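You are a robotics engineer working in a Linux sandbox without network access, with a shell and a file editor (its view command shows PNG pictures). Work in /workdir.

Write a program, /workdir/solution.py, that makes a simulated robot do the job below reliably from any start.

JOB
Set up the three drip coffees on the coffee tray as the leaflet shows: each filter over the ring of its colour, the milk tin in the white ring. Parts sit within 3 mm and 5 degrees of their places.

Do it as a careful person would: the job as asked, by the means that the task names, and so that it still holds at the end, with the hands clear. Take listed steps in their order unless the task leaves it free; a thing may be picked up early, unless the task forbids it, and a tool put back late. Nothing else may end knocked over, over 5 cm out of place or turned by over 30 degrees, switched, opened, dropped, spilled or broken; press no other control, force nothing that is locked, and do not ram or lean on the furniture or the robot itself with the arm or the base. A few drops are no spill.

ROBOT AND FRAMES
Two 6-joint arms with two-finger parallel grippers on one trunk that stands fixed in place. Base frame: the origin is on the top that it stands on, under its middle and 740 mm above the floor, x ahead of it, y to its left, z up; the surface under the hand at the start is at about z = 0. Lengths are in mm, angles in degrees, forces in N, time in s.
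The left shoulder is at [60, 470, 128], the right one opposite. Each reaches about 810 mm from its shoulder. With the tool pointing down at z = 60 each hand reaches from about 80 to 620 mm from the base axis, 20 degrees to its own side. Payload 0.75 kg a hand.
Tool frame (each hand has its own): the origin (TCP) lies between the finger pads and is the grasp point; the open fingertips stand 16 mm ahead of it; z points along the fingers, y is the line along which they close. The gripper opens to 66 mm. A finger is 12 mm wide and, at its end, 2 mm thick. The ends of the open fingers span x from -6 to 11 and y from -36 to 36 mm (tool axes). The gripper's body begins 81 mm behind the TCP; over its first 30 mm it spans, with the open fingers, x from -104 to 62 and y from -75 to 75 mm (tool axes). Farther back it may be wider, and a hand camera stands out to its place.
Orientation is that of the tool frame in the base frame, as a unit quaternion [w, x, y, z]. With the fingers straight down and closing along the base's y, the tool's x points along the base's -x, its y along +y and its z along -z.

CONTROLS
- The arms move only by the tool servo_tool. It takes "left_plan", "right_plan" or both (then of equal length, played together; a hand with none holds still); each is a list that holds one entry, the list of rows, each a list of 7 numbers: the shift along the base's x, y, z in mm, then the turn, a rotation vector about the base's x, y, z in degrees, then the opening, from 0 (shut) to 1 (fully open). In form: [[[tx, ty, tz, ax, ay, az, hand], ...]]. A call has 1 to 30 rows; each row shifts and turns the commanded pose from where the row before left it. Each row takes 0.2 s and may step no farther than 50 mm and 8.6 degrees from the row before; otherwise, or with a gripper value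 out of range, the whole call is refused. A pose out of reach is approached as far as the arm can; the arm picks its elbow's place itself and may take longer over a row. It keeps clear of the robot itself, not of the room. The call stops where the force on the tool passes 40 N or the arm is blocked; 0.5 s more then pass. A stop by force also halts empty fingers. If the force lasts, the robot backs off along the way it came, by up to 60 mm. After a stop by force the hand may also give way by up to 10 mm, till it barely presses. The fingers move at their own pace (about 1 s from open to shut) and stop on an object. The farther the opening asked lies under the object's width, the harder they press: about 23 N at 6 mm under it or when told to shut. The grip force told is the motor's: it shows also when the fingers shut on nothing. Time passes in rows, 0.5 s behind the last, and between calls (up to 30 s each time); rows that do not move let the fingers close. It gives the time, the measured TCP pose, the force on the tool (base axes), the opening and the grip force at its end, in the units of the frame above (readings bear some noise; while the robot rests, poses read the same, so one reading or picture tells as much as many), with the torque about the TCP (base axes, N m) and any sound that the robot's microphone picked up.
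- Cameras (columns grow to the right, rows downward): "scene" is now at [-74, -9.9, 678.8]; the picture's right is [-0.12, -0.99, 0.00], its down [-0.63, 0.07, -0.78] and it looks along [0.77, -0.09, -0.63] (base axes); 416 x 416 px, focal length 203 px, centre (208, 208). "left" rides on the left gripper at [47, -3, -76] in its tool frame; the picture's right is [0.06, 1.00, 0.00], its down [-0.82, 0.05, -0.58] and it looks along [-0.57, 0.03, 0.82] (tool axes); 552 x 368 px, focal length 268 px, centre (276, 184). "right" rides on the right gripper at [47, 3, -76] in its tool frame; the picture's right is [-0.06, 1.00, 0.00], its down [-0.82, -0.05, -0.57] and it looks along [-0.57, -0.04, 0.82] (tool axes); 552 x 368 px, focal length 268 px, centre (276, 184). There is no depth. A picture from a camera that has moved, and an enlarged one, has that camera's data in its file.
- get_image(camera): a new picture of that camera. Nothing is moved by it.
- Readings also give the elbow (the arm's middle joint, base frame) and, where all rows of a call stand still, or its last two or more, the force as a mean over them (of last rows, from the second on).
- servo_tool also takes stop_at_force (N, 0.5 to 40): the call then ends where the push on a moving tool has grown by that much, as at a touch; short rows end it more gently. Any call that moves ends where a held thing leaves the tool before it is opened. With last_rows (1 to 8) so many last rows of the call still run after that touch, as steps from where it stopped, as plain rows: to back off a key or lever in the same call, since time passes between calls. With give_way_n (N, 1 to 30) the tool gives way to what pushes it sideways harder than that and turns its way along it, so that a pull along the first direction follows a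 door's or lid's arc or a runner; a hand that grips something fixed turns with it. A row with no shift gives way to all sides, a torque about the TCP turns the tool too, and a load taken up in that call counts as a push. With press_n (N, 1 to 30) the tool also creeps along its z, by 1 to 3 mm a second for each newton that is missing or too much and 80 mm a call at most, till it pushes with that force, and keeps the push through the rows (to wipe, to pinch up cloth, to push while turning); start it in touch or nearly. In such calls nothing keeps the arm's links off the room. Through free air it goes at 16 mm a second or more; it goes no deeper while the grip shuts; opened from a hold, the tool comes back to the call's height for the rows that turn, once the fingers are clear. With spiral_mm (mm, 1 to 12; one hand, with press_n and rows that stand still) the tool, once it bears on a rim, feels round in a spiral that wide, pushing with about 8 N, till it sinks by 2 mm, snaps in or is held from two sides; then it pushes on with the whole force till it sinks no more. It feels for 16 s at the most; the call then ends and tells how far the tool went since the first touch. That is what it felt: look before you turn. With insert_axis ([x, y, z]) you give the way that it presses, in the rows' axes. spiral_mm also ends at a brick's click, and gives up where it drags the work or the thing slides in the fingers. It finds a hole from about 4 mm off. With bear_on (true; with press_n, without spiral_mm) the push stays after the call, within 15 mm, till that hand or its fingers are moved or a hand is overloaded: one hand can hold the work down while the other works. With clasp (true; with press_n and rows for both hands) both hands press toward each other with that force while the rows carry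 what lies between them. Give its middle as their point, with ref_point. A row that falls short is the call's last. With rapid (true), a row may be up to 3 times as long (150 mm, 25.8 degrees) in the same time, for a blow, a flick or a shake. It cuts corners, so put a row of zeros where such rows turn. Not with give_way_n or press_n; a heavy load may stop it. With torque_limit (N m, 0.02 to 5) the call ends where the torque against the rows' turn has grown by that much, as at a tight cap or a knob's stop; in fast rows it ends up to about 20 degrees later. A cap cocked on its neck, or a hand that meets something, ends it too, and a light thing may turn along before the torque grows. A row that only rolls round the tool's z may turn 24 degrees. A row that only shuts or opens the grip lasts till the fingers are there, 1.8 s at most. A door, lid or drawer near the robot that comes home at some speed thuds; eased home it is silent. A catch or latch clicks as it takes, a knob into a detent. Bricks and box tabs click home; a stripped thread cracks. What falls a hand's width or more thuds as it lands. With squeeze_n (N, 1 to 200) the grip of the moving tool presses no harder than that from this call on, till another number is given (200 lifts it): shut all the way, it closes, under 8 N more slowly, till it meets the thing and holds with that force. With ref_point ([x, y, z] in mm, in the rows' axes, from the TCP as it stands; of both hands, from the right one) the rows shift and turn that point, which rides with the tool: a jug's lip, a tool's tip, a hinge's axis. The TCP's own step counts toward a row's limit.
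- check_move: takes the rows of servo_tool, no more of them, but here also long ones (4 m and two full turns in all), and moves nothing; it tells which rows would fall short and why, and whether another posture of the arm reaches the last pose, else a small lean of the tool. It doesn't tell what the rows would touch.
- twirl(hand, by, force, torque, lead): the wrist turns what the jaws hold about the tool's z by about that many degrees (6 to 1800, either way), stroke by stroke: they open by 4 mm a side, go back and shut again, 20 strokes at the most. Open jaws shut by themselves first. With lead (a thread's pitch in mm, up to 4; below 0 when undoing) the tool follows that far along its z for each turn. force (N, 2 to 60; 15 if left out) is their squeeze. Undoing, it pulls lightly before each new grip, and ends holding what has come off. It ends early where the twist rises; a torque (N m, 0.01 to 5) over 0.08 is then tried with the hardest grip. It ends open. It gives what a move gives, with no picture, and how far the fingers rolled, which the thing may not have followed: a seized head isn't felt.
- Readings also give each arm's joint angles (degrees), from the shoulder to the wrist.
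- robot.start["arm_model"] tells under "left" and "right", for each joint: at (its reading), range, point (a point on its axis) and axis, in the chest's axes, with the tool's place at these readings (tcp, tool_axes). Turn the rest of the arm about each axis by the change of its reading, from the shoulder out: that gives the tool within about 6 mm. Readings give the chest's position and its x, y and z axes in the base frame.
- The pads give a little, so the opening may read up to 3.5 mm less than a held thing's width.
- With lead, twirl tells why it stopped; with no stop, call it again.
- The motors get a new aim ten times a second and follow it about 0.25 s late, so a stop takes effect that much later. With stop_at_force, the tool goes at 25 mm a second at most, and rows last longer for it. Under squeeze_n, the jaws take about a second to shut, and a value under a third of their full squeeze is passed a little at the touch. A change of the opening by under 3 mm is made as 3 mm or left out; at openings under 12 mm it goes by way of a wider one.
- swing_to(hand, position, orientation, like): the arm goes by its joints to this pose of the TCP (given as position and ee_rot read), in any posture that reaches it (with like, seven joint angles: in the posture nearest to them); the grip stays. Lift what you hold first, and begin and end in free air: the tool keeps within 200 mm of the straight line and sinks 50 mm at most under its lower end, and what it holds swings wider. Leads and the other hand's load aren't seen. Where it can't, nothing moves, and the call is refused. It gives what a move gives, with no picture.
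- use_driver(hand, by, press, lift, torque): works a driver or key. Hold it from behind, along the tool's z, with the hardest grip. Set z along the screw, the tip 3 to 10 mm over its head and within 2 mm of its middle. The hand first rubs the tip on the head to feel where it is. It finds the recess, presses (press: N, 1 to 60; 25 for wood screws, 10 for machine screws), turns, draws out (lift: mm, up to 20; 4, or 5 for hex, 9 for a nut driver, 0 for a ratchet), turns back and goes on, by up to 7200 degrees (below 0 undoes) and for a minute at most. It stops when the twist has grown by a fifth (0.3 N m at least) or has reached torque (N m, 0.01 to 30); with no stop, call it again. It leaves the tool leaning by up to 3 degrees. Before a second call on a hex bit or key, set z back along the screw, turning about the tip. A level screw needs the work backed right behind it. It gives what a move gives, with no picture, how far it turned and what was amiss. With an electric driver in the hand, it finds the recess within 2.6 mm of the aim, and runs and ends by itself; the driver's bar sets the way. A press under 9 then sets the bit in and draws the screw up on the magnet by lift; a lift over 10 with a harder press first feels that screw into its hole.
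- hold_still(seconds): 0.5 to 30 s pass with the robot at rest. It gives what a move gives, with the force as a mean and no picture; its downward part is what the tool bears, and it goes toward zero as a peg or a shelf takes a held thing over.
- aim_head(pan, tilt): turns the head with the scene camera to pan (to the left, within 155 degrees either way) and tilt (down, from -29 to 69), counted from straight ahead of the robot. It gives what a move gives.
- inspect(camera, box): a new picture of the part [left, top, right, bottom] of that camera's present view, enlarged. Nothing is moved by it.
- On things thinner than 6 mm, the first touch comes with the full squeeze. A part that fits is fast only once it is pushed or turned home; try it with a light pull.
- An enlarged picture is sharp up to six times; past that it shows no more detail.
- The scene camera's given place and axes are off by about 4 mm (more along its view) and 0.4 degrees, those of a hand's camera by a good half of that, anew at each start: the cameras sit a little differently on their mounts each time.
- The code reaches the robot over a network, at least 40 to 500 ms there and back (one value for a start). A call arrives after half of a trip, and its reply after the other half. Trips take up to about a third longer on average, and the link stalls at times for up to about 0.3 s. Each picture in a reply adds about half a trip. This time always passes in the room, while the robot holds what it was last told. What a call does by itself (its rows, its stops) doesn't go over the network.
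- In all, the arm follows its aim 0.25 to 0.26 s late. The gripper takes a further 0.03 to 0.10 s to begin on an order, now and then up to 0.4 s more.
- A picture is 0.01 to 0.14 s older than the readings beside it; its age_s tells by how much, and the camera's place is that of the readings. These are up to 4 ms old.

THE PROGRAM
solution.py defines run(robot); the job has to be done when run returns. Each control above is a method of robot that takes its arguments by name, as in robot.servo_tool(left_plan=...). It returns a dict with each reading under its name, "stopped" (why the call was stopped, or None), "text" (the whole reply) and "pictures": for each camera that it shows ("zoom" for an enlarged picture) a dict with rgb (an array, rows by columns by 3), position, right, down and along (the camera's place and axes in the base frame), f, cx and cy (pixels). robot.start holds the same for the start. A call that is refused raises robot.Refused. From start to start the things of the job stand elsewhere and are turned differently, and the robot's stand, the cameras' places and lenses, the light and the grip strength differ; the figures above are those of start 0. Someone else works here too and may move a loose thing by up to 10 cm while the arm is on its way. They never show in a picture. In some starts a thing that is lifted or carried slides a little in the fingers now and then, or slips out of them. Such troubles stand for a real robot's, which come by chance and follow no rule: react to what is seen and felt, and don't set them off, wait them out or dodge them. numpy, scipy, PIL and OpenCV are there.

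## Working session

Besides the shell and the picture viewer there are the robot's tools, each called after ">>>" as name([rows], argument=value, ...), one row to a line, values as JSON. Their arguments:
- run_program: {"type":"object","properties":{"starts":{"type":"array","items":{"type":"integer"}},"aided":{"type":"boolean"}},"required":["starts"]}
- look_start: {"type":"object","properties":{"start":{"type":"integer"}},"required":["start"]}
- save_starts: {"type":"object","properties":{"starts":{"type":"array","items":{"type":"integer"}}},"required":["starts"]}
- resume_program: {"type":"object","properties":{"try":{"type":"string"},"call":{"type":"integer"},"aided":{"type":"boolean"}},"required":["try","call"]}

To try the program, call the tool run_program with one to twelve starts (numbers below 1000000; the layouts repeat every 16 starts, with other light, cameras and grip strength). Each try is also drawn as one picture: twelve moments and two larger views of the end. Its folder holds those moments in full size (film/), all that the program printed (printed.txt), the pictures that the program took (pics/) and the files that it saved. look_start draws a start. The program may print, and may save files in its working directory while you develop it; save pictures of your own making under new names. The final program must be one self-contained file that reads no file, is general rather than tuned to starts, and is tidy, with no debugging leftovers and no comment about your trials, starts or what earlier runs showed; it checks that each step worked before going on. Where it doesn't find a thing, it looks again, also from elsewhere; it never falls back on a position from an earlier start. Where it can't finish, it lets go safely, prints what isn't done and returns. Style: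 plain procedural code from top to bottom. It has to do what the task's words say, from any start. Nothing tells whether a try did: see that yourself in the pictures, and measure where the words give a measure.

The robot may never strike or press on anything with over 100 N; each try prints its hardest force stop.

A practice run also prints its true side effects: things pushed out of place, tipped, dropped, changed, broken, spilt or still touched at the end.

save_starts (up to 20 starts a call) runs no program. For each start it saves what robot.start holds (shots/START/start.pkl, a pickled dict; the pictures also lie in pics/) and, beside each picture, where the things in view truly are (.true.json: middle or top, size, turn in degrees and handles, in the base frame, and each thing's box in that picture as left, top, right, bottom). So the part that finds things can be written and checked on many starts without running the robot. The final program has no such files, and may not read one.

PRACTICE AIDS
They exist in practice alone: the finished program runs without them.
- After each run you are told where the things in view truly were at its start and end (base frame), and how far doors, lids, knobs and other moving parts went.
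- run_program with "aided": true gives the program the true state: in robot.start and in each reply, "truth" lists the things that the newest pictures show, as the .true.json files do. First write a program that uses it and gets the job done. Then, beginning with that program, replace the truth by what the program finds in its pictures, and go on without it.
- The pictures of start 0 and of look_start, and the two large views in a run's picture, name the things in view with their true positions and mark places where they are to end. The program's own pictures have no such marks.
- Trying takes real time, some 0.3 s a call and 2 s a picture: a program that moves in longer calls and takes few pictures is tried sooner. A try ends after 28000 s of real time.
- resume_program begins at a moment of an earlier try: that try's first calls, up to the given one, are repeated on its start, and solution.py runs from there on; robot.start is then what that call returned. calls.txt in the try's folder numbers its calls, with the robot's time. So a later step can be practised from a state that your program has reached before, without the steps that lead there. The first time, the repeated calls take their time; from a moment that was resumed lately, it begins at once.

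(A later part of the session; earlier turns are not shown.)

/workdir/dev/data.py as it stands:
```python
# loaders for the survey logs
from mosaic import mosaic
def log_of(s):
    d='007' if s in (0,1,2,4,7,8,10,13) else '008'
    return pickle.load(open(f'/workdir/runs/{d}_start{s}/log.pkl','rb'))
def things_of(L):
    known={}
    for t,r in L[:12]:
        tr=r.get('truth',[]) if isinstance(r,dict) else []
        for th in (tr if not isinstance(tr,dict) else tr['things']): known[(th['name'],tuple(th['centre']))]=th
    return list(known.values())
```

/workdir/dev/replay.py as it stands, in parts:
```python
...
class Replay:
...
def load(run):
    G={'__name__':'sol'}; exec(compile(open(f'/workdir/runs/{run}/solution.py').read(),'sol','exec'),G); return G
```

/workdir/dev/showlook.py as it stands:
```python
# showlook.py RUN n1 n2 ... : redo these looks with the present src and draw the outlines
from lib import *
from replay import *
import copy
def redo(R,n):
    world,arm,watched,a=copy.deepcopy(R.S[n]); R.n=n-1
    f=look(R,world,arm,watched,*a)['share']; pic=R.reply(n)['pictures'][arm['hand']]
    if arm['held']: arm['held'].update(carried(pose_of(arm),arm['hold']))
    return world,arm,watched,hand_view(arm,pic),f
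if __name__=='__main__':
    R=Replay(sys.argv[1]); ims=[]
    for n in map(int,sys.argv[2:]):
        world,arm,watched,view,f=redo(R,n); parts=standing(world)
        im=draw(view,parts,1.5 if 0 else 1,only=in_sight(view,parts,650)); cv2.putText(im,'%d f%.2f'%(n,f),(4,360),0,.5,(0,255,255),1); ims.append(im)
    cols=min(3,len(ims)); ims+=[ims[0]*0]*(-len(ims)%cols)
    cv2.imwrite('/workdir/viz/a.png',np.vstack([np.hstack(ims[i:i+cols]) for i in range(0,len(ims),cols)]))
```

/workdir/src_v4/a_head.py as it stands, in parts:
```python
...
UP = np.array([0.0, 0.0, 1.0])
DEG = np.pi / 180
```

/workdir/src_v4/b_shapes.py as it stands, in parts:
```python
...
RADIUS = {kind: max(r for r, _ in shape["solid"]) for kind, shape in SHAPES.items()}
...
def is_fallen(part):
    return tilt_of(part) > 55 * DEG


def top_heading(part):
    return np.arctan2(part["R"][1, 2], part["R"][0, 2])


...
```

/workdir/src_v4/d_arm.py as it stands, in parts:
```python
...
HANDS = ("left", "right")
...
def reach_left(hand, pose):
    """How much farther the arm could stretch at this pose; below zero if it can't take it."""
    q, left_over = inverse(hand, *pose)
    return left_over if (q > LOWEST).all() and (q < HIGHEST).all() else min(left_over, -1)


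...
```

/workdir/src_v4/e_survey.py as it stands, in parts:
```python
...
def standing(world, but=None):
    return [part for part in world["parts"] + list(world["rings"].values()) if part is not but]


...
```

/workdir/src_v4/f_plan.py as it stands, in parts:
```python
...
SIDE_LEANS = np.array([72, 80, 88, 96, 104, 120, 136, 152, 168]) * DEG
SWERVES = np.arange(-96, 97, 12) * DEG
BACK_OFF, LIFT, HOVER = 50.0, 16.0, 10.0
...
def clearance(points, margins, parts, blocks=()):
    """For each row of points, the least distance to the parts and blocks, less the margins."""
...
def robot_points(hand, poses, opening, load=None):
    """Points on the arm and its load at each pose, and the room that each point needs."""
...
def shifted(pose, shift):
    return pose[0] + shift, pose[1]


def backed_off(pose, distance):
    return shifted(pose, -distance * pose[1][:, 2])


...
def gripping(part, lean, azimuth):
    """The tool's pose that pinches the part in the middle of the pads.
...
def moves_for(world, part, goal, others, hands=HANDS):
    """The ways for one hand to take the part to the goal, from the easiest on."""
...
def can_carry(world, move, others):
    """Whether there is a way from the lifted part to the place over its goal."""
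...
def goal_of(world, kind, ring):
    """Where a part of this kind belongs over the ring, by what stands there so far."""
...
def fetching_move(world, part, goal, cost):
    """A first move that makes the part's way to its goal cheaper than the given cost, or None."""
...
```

View /workdir/viz/a.png

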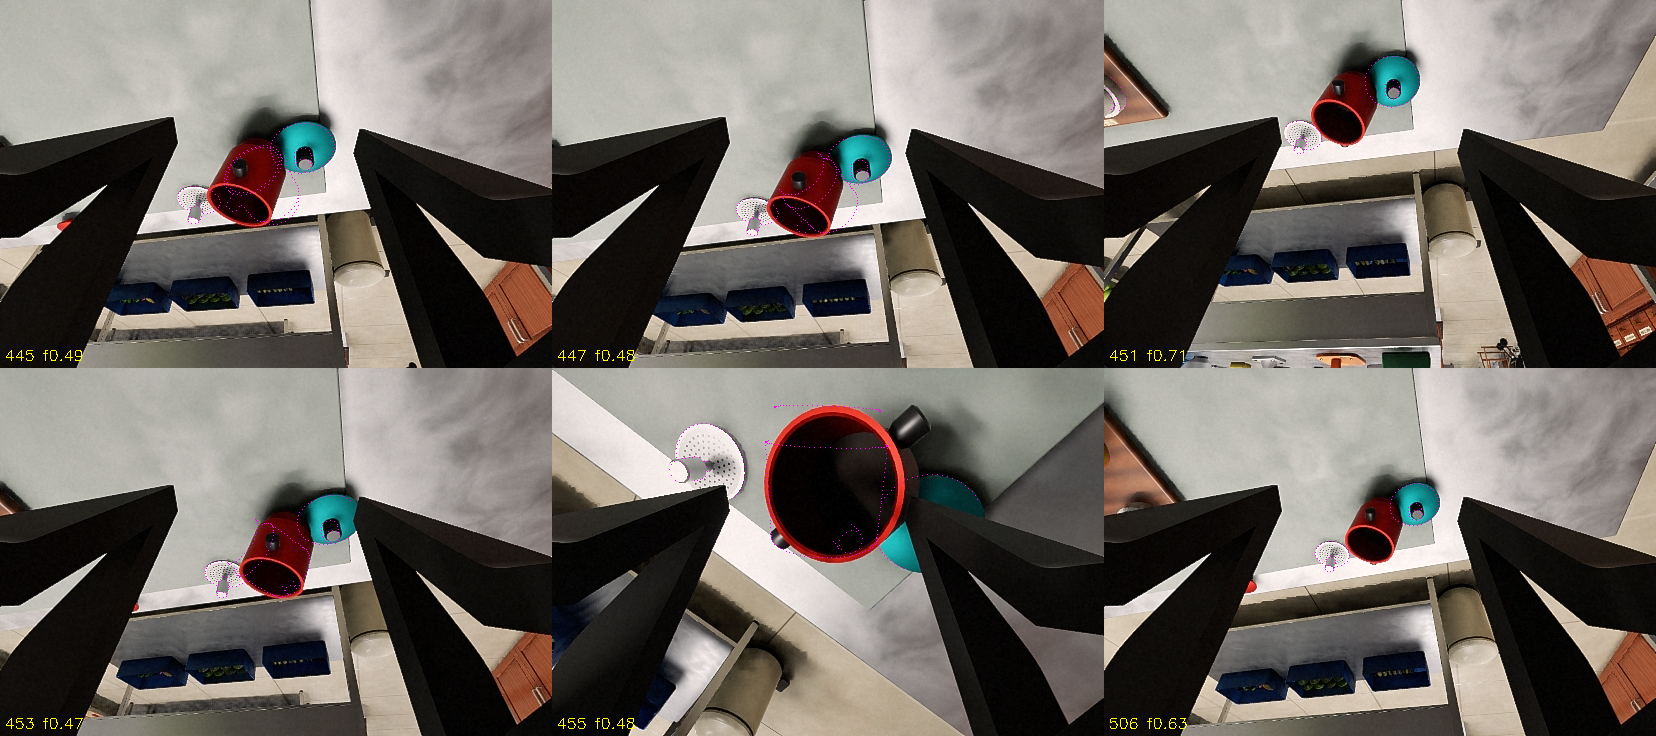

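```bash
cd /workdir/dev; grep -n -A14 "453 MOVE" ../runs/023_start116/notes.txt | cut -c1-200; python3 showlook.py 023_start116 $(awk '/ look /{if($1>=476&&$1<=560)printf "%s ",$1}' ../runs/023_start116/notes.txt | cut -d' ' -f1-6); cp ../viz/a.png ../viz/b.png;  python3 showlook.py 023_start113 245 247 300 302
```

```text
154:453 MOVE t695 disc: [663. 228.   7.] -> gold left lean 40 take 0 put 0 cost 19
155-458    look f0.73 d[-0.4 -0.3  0.3] [ 0.1 -0.  -0. ] disc 0.85 [ 1.5  0.8 -0.4] [ 0.5 -1.6 -0.2]
156-466    ease 7 [ 0.1  0.2 -2.9] tilt 0.5
157-469    look f0.52 d[ 0.1  0.1 -0.1] [ 0. -0.  0.] held 0.69 [-2.2  0.2  2.5] [-0.4 -4.1  0.3] w11.6
158-472    look f0.65 d[ 0.5 -0.2  0.2] [-0.  -0.1  0. ] held 0.78 [ 0.4 -0.  -1.4] [-0.1  0.1 -0. ] w11.8 chamber 0.96 [-0.1  0.5  0.3] [-0.1 -0.   0. ]
159-485    ease 13 [ 0.2  0.7 -0.1] tilt 1.2
160-486    look f0.68 d[ 0.   0.1 -0.2] [ 0.1  0.1 -0.1] held 0.62 [ 0.3  0.1 -0.5] [-0.3 -0.2  0.2] w11.8 chamber 0.81 [-0.6 -0.8 -0.1] [-0.  -0.  -0.1]
161-487    ease 1 [ 0.6  0.1 -0.2] tilt 1.7
162-490    look f0.63 d[-0.  -0.   0.1] [-0.  0. -0.] disc 0.47 [-0.5  1.4 -0.3] [-0.3 -0.5  0. ]
163-490 AGAIN disc: 0.47>0.58 [ 3.4 -5.7  3.4] [-15.8  -9.6  -0.1]
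164-490 REDO off [ 3.5 -4.2] dz 3.1 tilt 19.0  doesn't sit level
165-490 MOVE t748 disc: [ 605. -320.    8.] -> red right lean 8 take 0 put 0 cost 0
166-494    look f0.78 d[-0.  -0.1 -0.4] [-0.  0. -0.] disc 0.93 [ 0.2 -0.2 -0. ] [ 0. -0. -0.]
167-500    ease 5 [-0.2  0.3  0.5] tilt 0.2
168-503    look f0.58 d[-0.1 -0.1 -0.1] [-0. -0.  0.] held 0.92 [-0.2 -0.1  0.4] [ 0.1 -0.  -0. ] w12.0
```

View /workdir/viz/b.png

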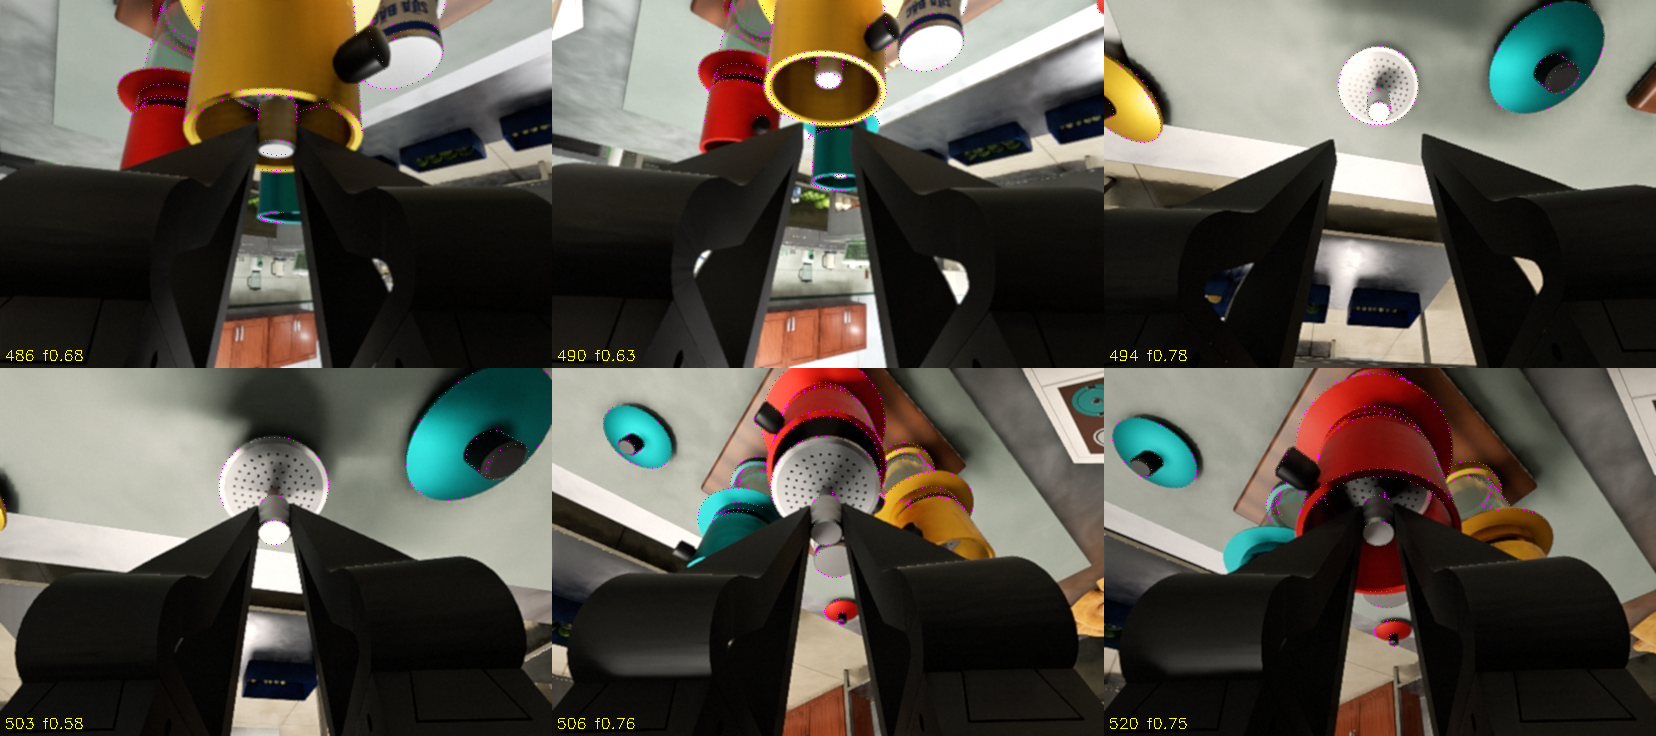

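View /workdir/viz/a.png

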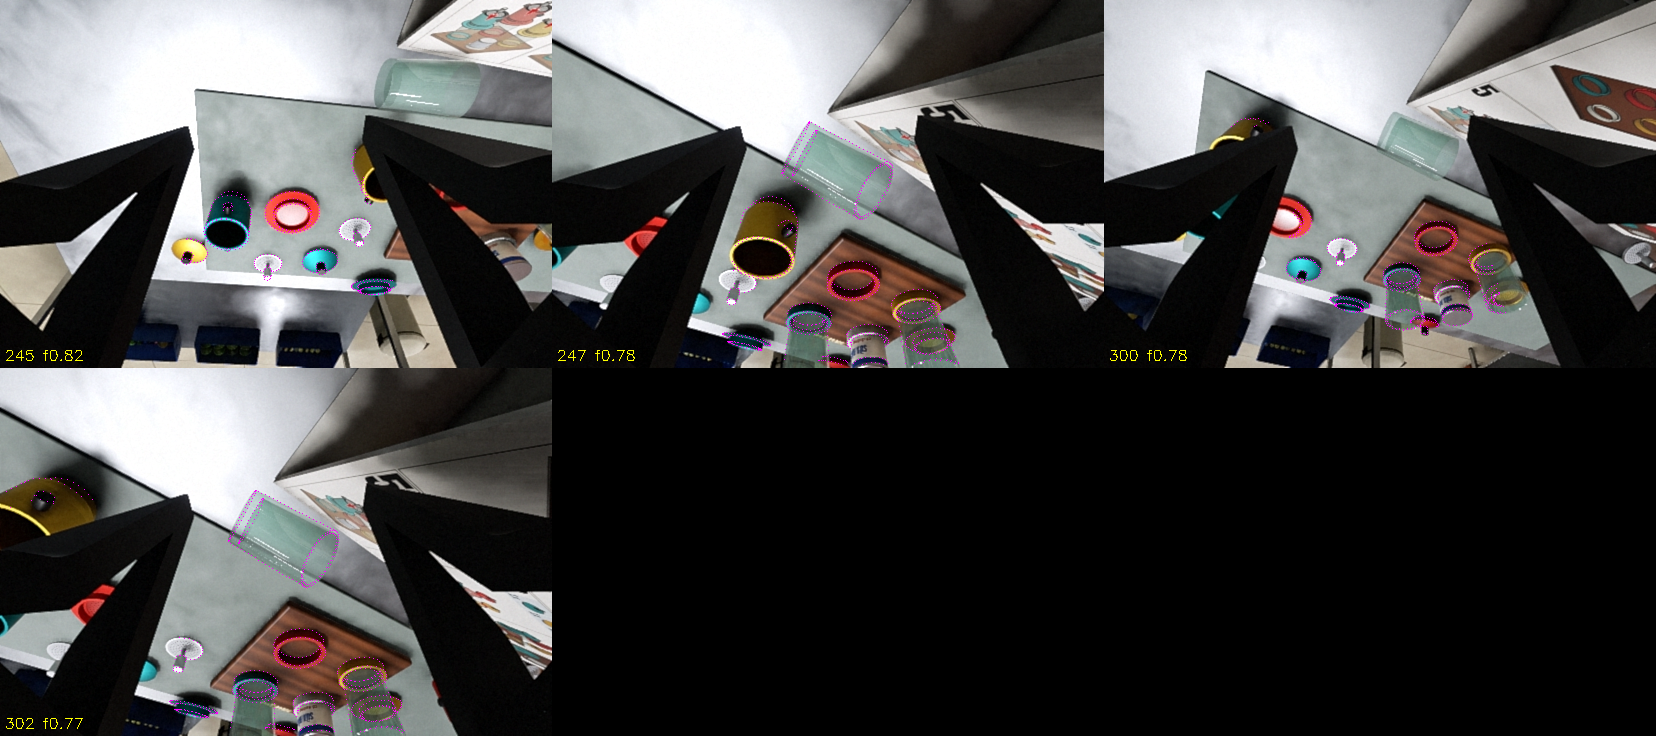

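```bash
cd /workdir/dev; cat > t65.py <<'E'
from lib import *
from replay import *
from showlook import redo
import copy,time,lib
R=Replay('023_start113'); w,arm,watched,view,f=redo(R,302)
g=[p for p in w['parts'] if p['kind']=='glass' and is_fallen(p)][0]; print(g['p'],g['R'][:,2]); print(w['leaflet'].round(2))
others=standing(w,g)
for lean in SIDE_LEANS:
    row=[]
    for roll in SWERVES[4:-4]:
        pose=gripping(g,lean,top_heading(g)+roll)
        poses=[backed_off(pose,s*BACK_OFF) for s in(0,.2,.5,1)]+[shifted(pose,LIFT*UP)]
        reach=min(reach_left('right',poses[k]) for k in(4,0,3)); pts,m=robot_points('right',poses,66)
        row.append('%4.0f/%3.0f/%3.0f/%3.0f'%(reach,clearance(pts[:3],m,[g],w['ground']).min(),clearance(pts,m,others,[]).min(),clearance(pts,m,[],[w['leaflet']]).min()))
    print('%3.0f'%(lean/DEG),' '.join(row))
R=Replay('023_start115'); w=copy.deepcopy(R.S['r485'])
l=[p for p in w['parts'] if p['kind']=='lid' and not p.get('ring')][0]; print(l['p'],l['costs'])
goal=goal_of(w,'lid','red'); others=standing(w,l)
for h in HANDS:
    ms=list(itertools.islice(moves_for(w,l,goal,others,[h]),0,40))
    print(h,[(round(m['cost']),round(m['lean']/DEG),can_carry(w,m,others)) for m in ms[:12]])
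E
OMP_NUM_THREADS=1 python3 t65.py; grep MOVE ../runs/023_start115/notes.txt
```

```text
[ 317.21 -316.27   23.96] [-0.06  0.99  0.09]
[[  -0.99    0.05    0.09  101.01]
 [  -0.05   -1.      0.   -294.57]
 [   0.      0.     -1.     -0.  ]
 [   0.      0.      1.   -272.  ]
 [   0.05    1.      0.   -135.43]
 [   0.88   -0.05    0.47 -270.42]]
 72  326/ -6/ 16/-79  305/ -3/ 16/-73  277/  2/ 16/-49  246/  4/ 16/-34  212/  4/ 16/-16  178/  1/ 16/ -4  145/  1/ 16/ -0  114/ -3/ 13/  5   86/-12/ -3/ 11
 80  353/ -6/ 16/-77  332/ -2/ 16/-72  302/  3/ 16/-49  267/  4/ 16/-32  230/  4/ 16/-12  193/  2/ 16/ -4  158/  0/ 16/ -0  125/ -2/ 16/  5   96/ -7/  9/ 11
 88  377/ -6/ 16/-68  354/ -2/ 16/-67  325/  3/ 16/-48  288/  4/ 16/-30  248/  4/ 16/-10  209/  2/ 16/ -4  172/  1/ 16/ -0  137/ -2/ 16/  5  107/ -6/ 16/ 11
 96  400/ -6/ 16/-64  374/ -2/ 16/-59  343/  3/ 16/-47  308/  4/ 16/-28  266/  4/ 16/ -8  225/  1/ 16/ -4  186/  2/ 16/  0  151/ -2/ 16/  5  120/ -6/ 16/ 11
104   -1/ -6/ 16/-63   -1/ -2/ 16/-52   -1/  3/ 16/-46  325/  4/ 16/-28  283/  4/ 16/ -9  241/  1/ 16/ -4  202/  1/ 16/ -0  166/ -2/ 16/  5  135/ -6/ 16/ 11
120   -1/ -6/ 16/-64   -1/ -2/ 16/-37  384/  3/ 16/-31  349/  4/ 16/-27  313/  4/ 16/ -9  272/  1/ 16/ -4  234/ -1/ 16/ -1  199/ -4/ 16/  4  169/-12/ 16/ 10
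136   -1/-16/ 16/-55   -1/ -1/ 16/-31   -1/  4/ 16/-22  362/  4/ 16/-13  332/  4/ 16/ -9  297/  2/ 16/ -4  263/ -2/ 16/ -0  233/ -8/ 12/  5  207/-24/  7/ 11
152  406/-30/ 16/-23  394/-16/ 16/-25   -1/ -3/ 16/-19   -1/  1/ 15/-15  337/  3/  6/-12  312/ -0/ -4/ -8  288/-11/ -7/ -2  265/-24/-12/  6  245/-32/-20/ 12
168  357/-45/ 12/-19  352/-33/  2/-18  345/-26/  0/-16   -1/-27/  0/-14  325/-25/ -3/-15  314/-27/ -7/-12  302/-28/-12/ -7  292/-33/-16/ -4  282/-45/-22/  5
[654.55  15.3    7.99] {'red': inf, 'weighed': True}
left []
right []
 13 MOVE t6 lid:teal [509. 232.   8.] -> [488. -25.  22.] left lean 28 take -48 put 0 cost 16
 37 MOVE t72 lid:teal [487. -25.  22.] -> [ 379. -392.    8.] right lean 19 take 0 put 0 cost 8
 64 MOVE t129 tin: [344. 339.   8.] -> white left lean 32 take 12 put 0 cost 4
 87 MOVE t174 glass: [ 462. -452.    1.] -> teal right lean 24 take 0 put 0 cost 2
113 MOVE t218 glass: [409. 206.   8.] -> gold left lean 14 take 0 put 0 cost 1
135 MOVE t257 glass: [ 374. -285.    8.] -> red right lean 8 take 0 put 0 cost 0
160 MOVE t300 plate:teal [ 649. -116.    8.] -> teal right lean 44 take 36 put 0 cost 11
180 MOVE t332 plate:gold [508. 134.   8.] -> gold left lean 19 take 0 put 0 cost 1
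204 MOVE t374 plate:red [ 467. -312.    8.] -> red right lean 8 take 0 put 0 cost 0
228 MOVE t417 chamber:teal [ 539. -434.    5.] -> teal right lean 32 take 24 put -8 cost 4
256 MOVE t459 chamber:gold [ 402. -184.    8.] -> gold right lean 32 take -60 put 17 cost 7
278 MOVE t497 chamber:gold [434.  25. 105.] -> gold left lean 24 take 0 put 1 cost 2
304 MOVE t536 chamber:red [634. 142.   8.] -> red left lean 40 take 12 put -2 cost 7
331 MOVE t577 disc: [ 557. -193.    8.] -> teal right lean 32 take 0 put 0 cost 9
365 MOVE t630 disc: [652. 298.   8.] -> gold left lean 24 take 0 put 0 cost 4
401 MOVE t690 disc: [ 599. -281.    8.] -> red right lean 14 take 0 put 0 cost 1
434 MOVE t743 lid:teal [ 378. -392.    8.] -> teal right lean 32 take -12 put 0 cost 4
459 MOVE t784 lid:gold [ 644. -430.    6.] -> gold right lean 32 take 0 put 0 cost 4
```

```bash
cd /workdir/dev; cat t17.py; cat lib.py; cat t59.py; ls /tmp/world*.pkl | wc -l; nproc
```

```text
exec(open('dev/lib.py').read()); exec(open('dev/data.py').read())
import time
def do(s):
    W=pickle.load(open(f'/tmp/world{s}.pkl','rb')); W['leaflet']=find_leaflet(W['head']); W['ground']=ground_of(W); t0=time.time(); out=[]
    for k in range(30):
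        if not open_goals(W,COUNT): break
        m=next_move(W)
        if m is None: out.append('STUCK '+str([(p['kind'],p['colour'],p['p'].round()) for p in W['parts'] if not p.get('ring')][:3])); break
        p,g=m['part'],m['goal']; h=m['hand']
        txt='%s%s>%s %s%.0f/%.0f/%.0f c%.0f'%(p['kind'][:2],(p['colour'] or ' ')[0].upper().strip(),(g.get('ring') or '(%d,%d)'%tuple(g['p'][:2]))[:None if not g.get('ring') else 1],h[0].upper(),m['lean']/DEG,(m['take']-heading_of(h,p['p']))/DEG,(m['put']-heading_of(h,g['p']))/DEG,m['cost'])
        if not g.get('ring'): txt='**(%d,%d)'%tuple(p['p'][:2])+txt
        if not g.get('ring') or m['cost']>11: out.append(txt)
        p.update(costs={},p=g['p'].copy(),R=about_z(yaw_of(g['R'])),ring=g.get('ring'),seat=g.get('seat'))
        if p['kind']=='disc' and g.get('ring'): p['p'][2]=126
        if not g.get('ring'): p['p'][2]=22 if p['p'][2]>20 else 8
    print(s,'t%.0f'%(time.time()-t0),k,' | '.join(out),flush=True)
for s in eval(sys.argv[1]): do(s)
import glob,pickle,sys,json
sys.path.insert(0,'/workdir/dev')
for _f in sorted(glob.glob('/workdir/src/[a-y]_*.py')): exec(compile(open(_f).read(),_f,'exec'))
np.set_printoptions(precision=2,suppress=True,linewidth=200)
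def truth_parts(things):
    out=[]
    for t in things:
        n=t['name']; c=np.array(t['centre'])
        if 'tray' in n:
            for col,dx,dy in (('white',1,1),('teal',1,-1),('gold',-1,1),('red',-1,-1)):
                out.append(new_part('ring',col,[c[0]+52*dx,c[1]+52*dy,22]))
            continue
        kind=[k for k in ('glass','tin','plate','chamber','disc','lid') if k in n.split()]
        if not kind: continue
        kind=kind[0]; col=n.split()[0] if kind in('plate','chamber','lid') else None
        p=new_part(kind,col,c-[0,0,HEIGHT[kind]/2],about_z(t['yaw']*DEG)); p['tilt']=t['tilt']; p['handles']=True
        out.append(p)
    return out
def draw(view,parts,scale=2,only=None,col=(255,0,255)):
    im=cv2.resize(view['rgb'][:,:,::-1],None,fx=scale,fy=scale,interpolation=cv2.INTER_CUBIC)
    for part in (only or parts):
        P,T=visible_outline(view,part,parts)
        for u in project(view,P):
            x,y=np.rint((u+.5)*scale-.5).astype(int); im[y:y+1+(scale>1),x:x+1+(scale>1)]=col
    return im
def mat(q): return Rotation.from_quat([q[1],q[2],q[3],q[0]]).as_matrix()
def shade(view,im,D=300):
    h,w=view['rgb'].shape[:2]; uu,vv=np.meshgrid(np.arange(w),np.arange(h))
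    d=np.c_[(uu.ravel()-view['centre'][0])/view['f'],(vv.ravel()-view['centre'][1])/view['f'],np.ones(h*w)]@view['R'].T
    m=hidden_by_blocks(view['p']+D*d,view['p'],view['blocks']).reshape(h,w).astype(np.uint8)
    m=cv2.resize(m,im.shape[1::-1],interpolation=cv2.INTER_NEAREST)
    cv2.drawContours(im,cv2.findContours(m,cv2.RETR_LIST,cv2.CHAIN_APPROX_NONE)[0],-1,(0,255,0),1); return im
# feasibility of standing up fallen parts, in the state in which their turn has come
exec(open('dev/lib.py').read())
import time,copy
def apply(m):
    p,g=m['part'],m['goal']
    if is_fallen(g): p.update(costs={},p=g['p'].copy(),R=g['R'].copy(),ring=None,seat=None); return
    p.update(costs={},p=g['p'].copy(),R=about_z(yaw_of(aligning(g['R'][:,2],UP)@g['R'])),ring=g.get('ring'),seat=g.get('seat'))
    if p['kind']=='disc' and g.get('ring'): p['p'][2]=126
    if not g.get('ring'): p['p'][2]=22 if on_tray(W0,p['p'][None,:2])[0][0] else 8
def states(s):
    global W0
    f=f'/workdir/dev/cache/states{s}.pkl'
    if os.path.exists(f): return pickle.load(open(f,'rb'))
    W=pickle.load(open(f'/tmp/world{s}.pkl','rb')); W['leaflet']=find_leaflet(W['head']); W['ground']=ground_of(W); W0=W
    for k in ('head','whole'): W.pop(k)
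    out=[]
    while open_goals(W,COUNT):
        m=next_move(W); out.append(copy.deepcopy((W,[k for k,p in enumerate(W['parts']) if p is m['part']][0]))); apply(m)
    pickle.dump(out,open(f,'wb')); return out
import os
def fallen_case(s,kind,rng):
    S=[(W,k) for W,k in states(s) if W['parts'][k]['kind']==kind]
    W,k=copy.deepcopy(S[rng.integers(len(S))]); p=W['parts'][k]; W['ground']=ground_of(W)
    for _ in range(200):
        far=rng.choice([25,50,130]) if kind in('tin','glass') else 25
        place=p['p'][:2]+rng.normal(0,far,2); tilt=rng.choice(FALLEN[kind])*DEG
        pos,R=lying(W,kind,tilt,rng.uniform(0,2*np.pi),place[None]); q=dict(p,p=pos[0],R=R[0],costs={})
        if kind=='chamber': q['R']=q['R']@about_z(rng.choice([-1,1])*rng.uniform(35,90)*DEG if tilt>80*DEG else 0)
        pts=skin_of_part(q)@q['R'].T+q['p']
        if place[0]>685 or abs(place[1])>610 or on_tray(W,place[None])[0][0]: continue
        if clearance(pts[None],np.zeros(len(pts)),standing(W,p),[W['leaflet']]+W['ground'][1:4]+W['ground'][5:])[0]>0.5: break
    p.update(q)
    return W,p
if __name__=='__main__':
  for s in eval(sys.argv[1]):
    for kind in sys.argv[2].split(','):
      for seed in range(int(sys.argv[3])):
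        rng=np.random.default_rng([s,seed,len(kind)]); W,p=fallen_case(s,kind,rng); W0=W; t0=time.time()
        h=min(HANDS,key=lambda h:np.linalg.norm(p['p']-SHOULDER[h]))
        txt='%d/%d %s %s r%.0f head %.0f: '%(s,seed,kind,middle_of(p)[:2].round(),np.linalg.norm((middle_of(p)-SHOULDER[h])[:2]),((top_heading(p)-heading_of(h,p['p']))/DEG+180)%360-180)
        for k in range(4):
            m=next_move(W)
            if m is None: txt+='NONE'; break
            txt+='%s%s>%s %s%.0f c%.0f | '%('' if m['part'] is p else 'other ',m['part']['kind'],m['goal'].get('ring') or m['goal']['p'][:2].round(),m['hand'][0],m['lean']/DEG,m['cost']); apply(m)
            if not is_fallen(p): txt+='OK'; break
        print(txt,'t%.0f'%(time.time()-t0),flush=True)
16
2
```

```bash
cd /workdir/dev; mkdir -p cache; cp /tmp/world*.pkl cache/; cat > t65.py <<'E'
from lib import *
from replay import *
import copy,time,lib
R=Replay('023_start115'); n=min(k for k in R.S if isinstance(k,int)); w=copy.deepcopy(R.S[n][0])
l=[p for p in w['parts'] if p['kind']=='lid' and p['colour']=='red'][0]; print(l['p'],l['costs'])
def takes(w,l): 
    t=time.time(); r=[(m['hand'][0],round(m['lean']/DEG),round(m['cost'])) for m in itertools.islice(moves_for(w,l,dict(l,seat=None),standing(w,l)),0,6)]; return r,round(time.time()-t,1)
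print(takes(w,l))
for o in sorted(w['parts'],key=lambda o:np.linalg.norm(o['p']-l['p']))[1:6]:
    w2=dict(w,parts=[p for p in w['parts'] if p is not o]); t=time.time(); m=fetching_move(w2,l,goal_of(w,'lid','red'),np.inf)
    print(o['kind'],o['p'].round(),takes(w2,l),m and (m['goal']['p'].round(),round(m['cost'])),round(time.time()-t))
# gaps between parts in the layouts
G=[]
for s in range(16):
    W=pickle.load(open(f'cache/world{s}.pkl','rb')); P=W['parts']
    G.append(min(np.linalg.norm((a['p']-b['p'])[:2])-RADIUS[a['kind']]-RADIUS[b['kind']] for a,b in itertools.combinations(P,2)))
    if s<3: print(W.keys(),W['tray']['p'])
print(np.round(G))
E
OMP_NUM_THREADS=1 python3 t65.py
```

```text
[654.55  15.3    7.99] {'red': inf}
([], 0.1)
chamber [634. 142.   8.] ([('l', 52, 21), ('l', 52, 23), ('l', 52, 23), ('l', 52, 24), ('l', 56, 26), ('l', 56, 27)], 0.1) (array([488., -25.,  22.]), 26) 4
plate [ 649. -116.    8.] ([], 0.1) None 3
plate [508. 134.   8.] ([], 0.1) None 3
disc [ 557. -193.    8.] ([], 0.1) None 3
lid [509. 232.   8.] ([], 0.1) None 3
dict_keys(['head', 'whole', 'lost', 'rings', 'tray', 'mat', 'parts']) [483.81 -11.89  22.06]
dict_keys(['head', 'whole', 'lost', 'rings', 'tray', 'mat', 'parts']) [ 482.11 -117.35   21.99]
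dict_keys(['head', 'whole', 'lost', 'rings', 'tray', 'mat', 'parts']) [477.38 -18.75  22.06]
[31. 20. 28. 21. 28. 34. 21. 27. 28. 25. 16. 20. 20. 31. 26. 28.]
```

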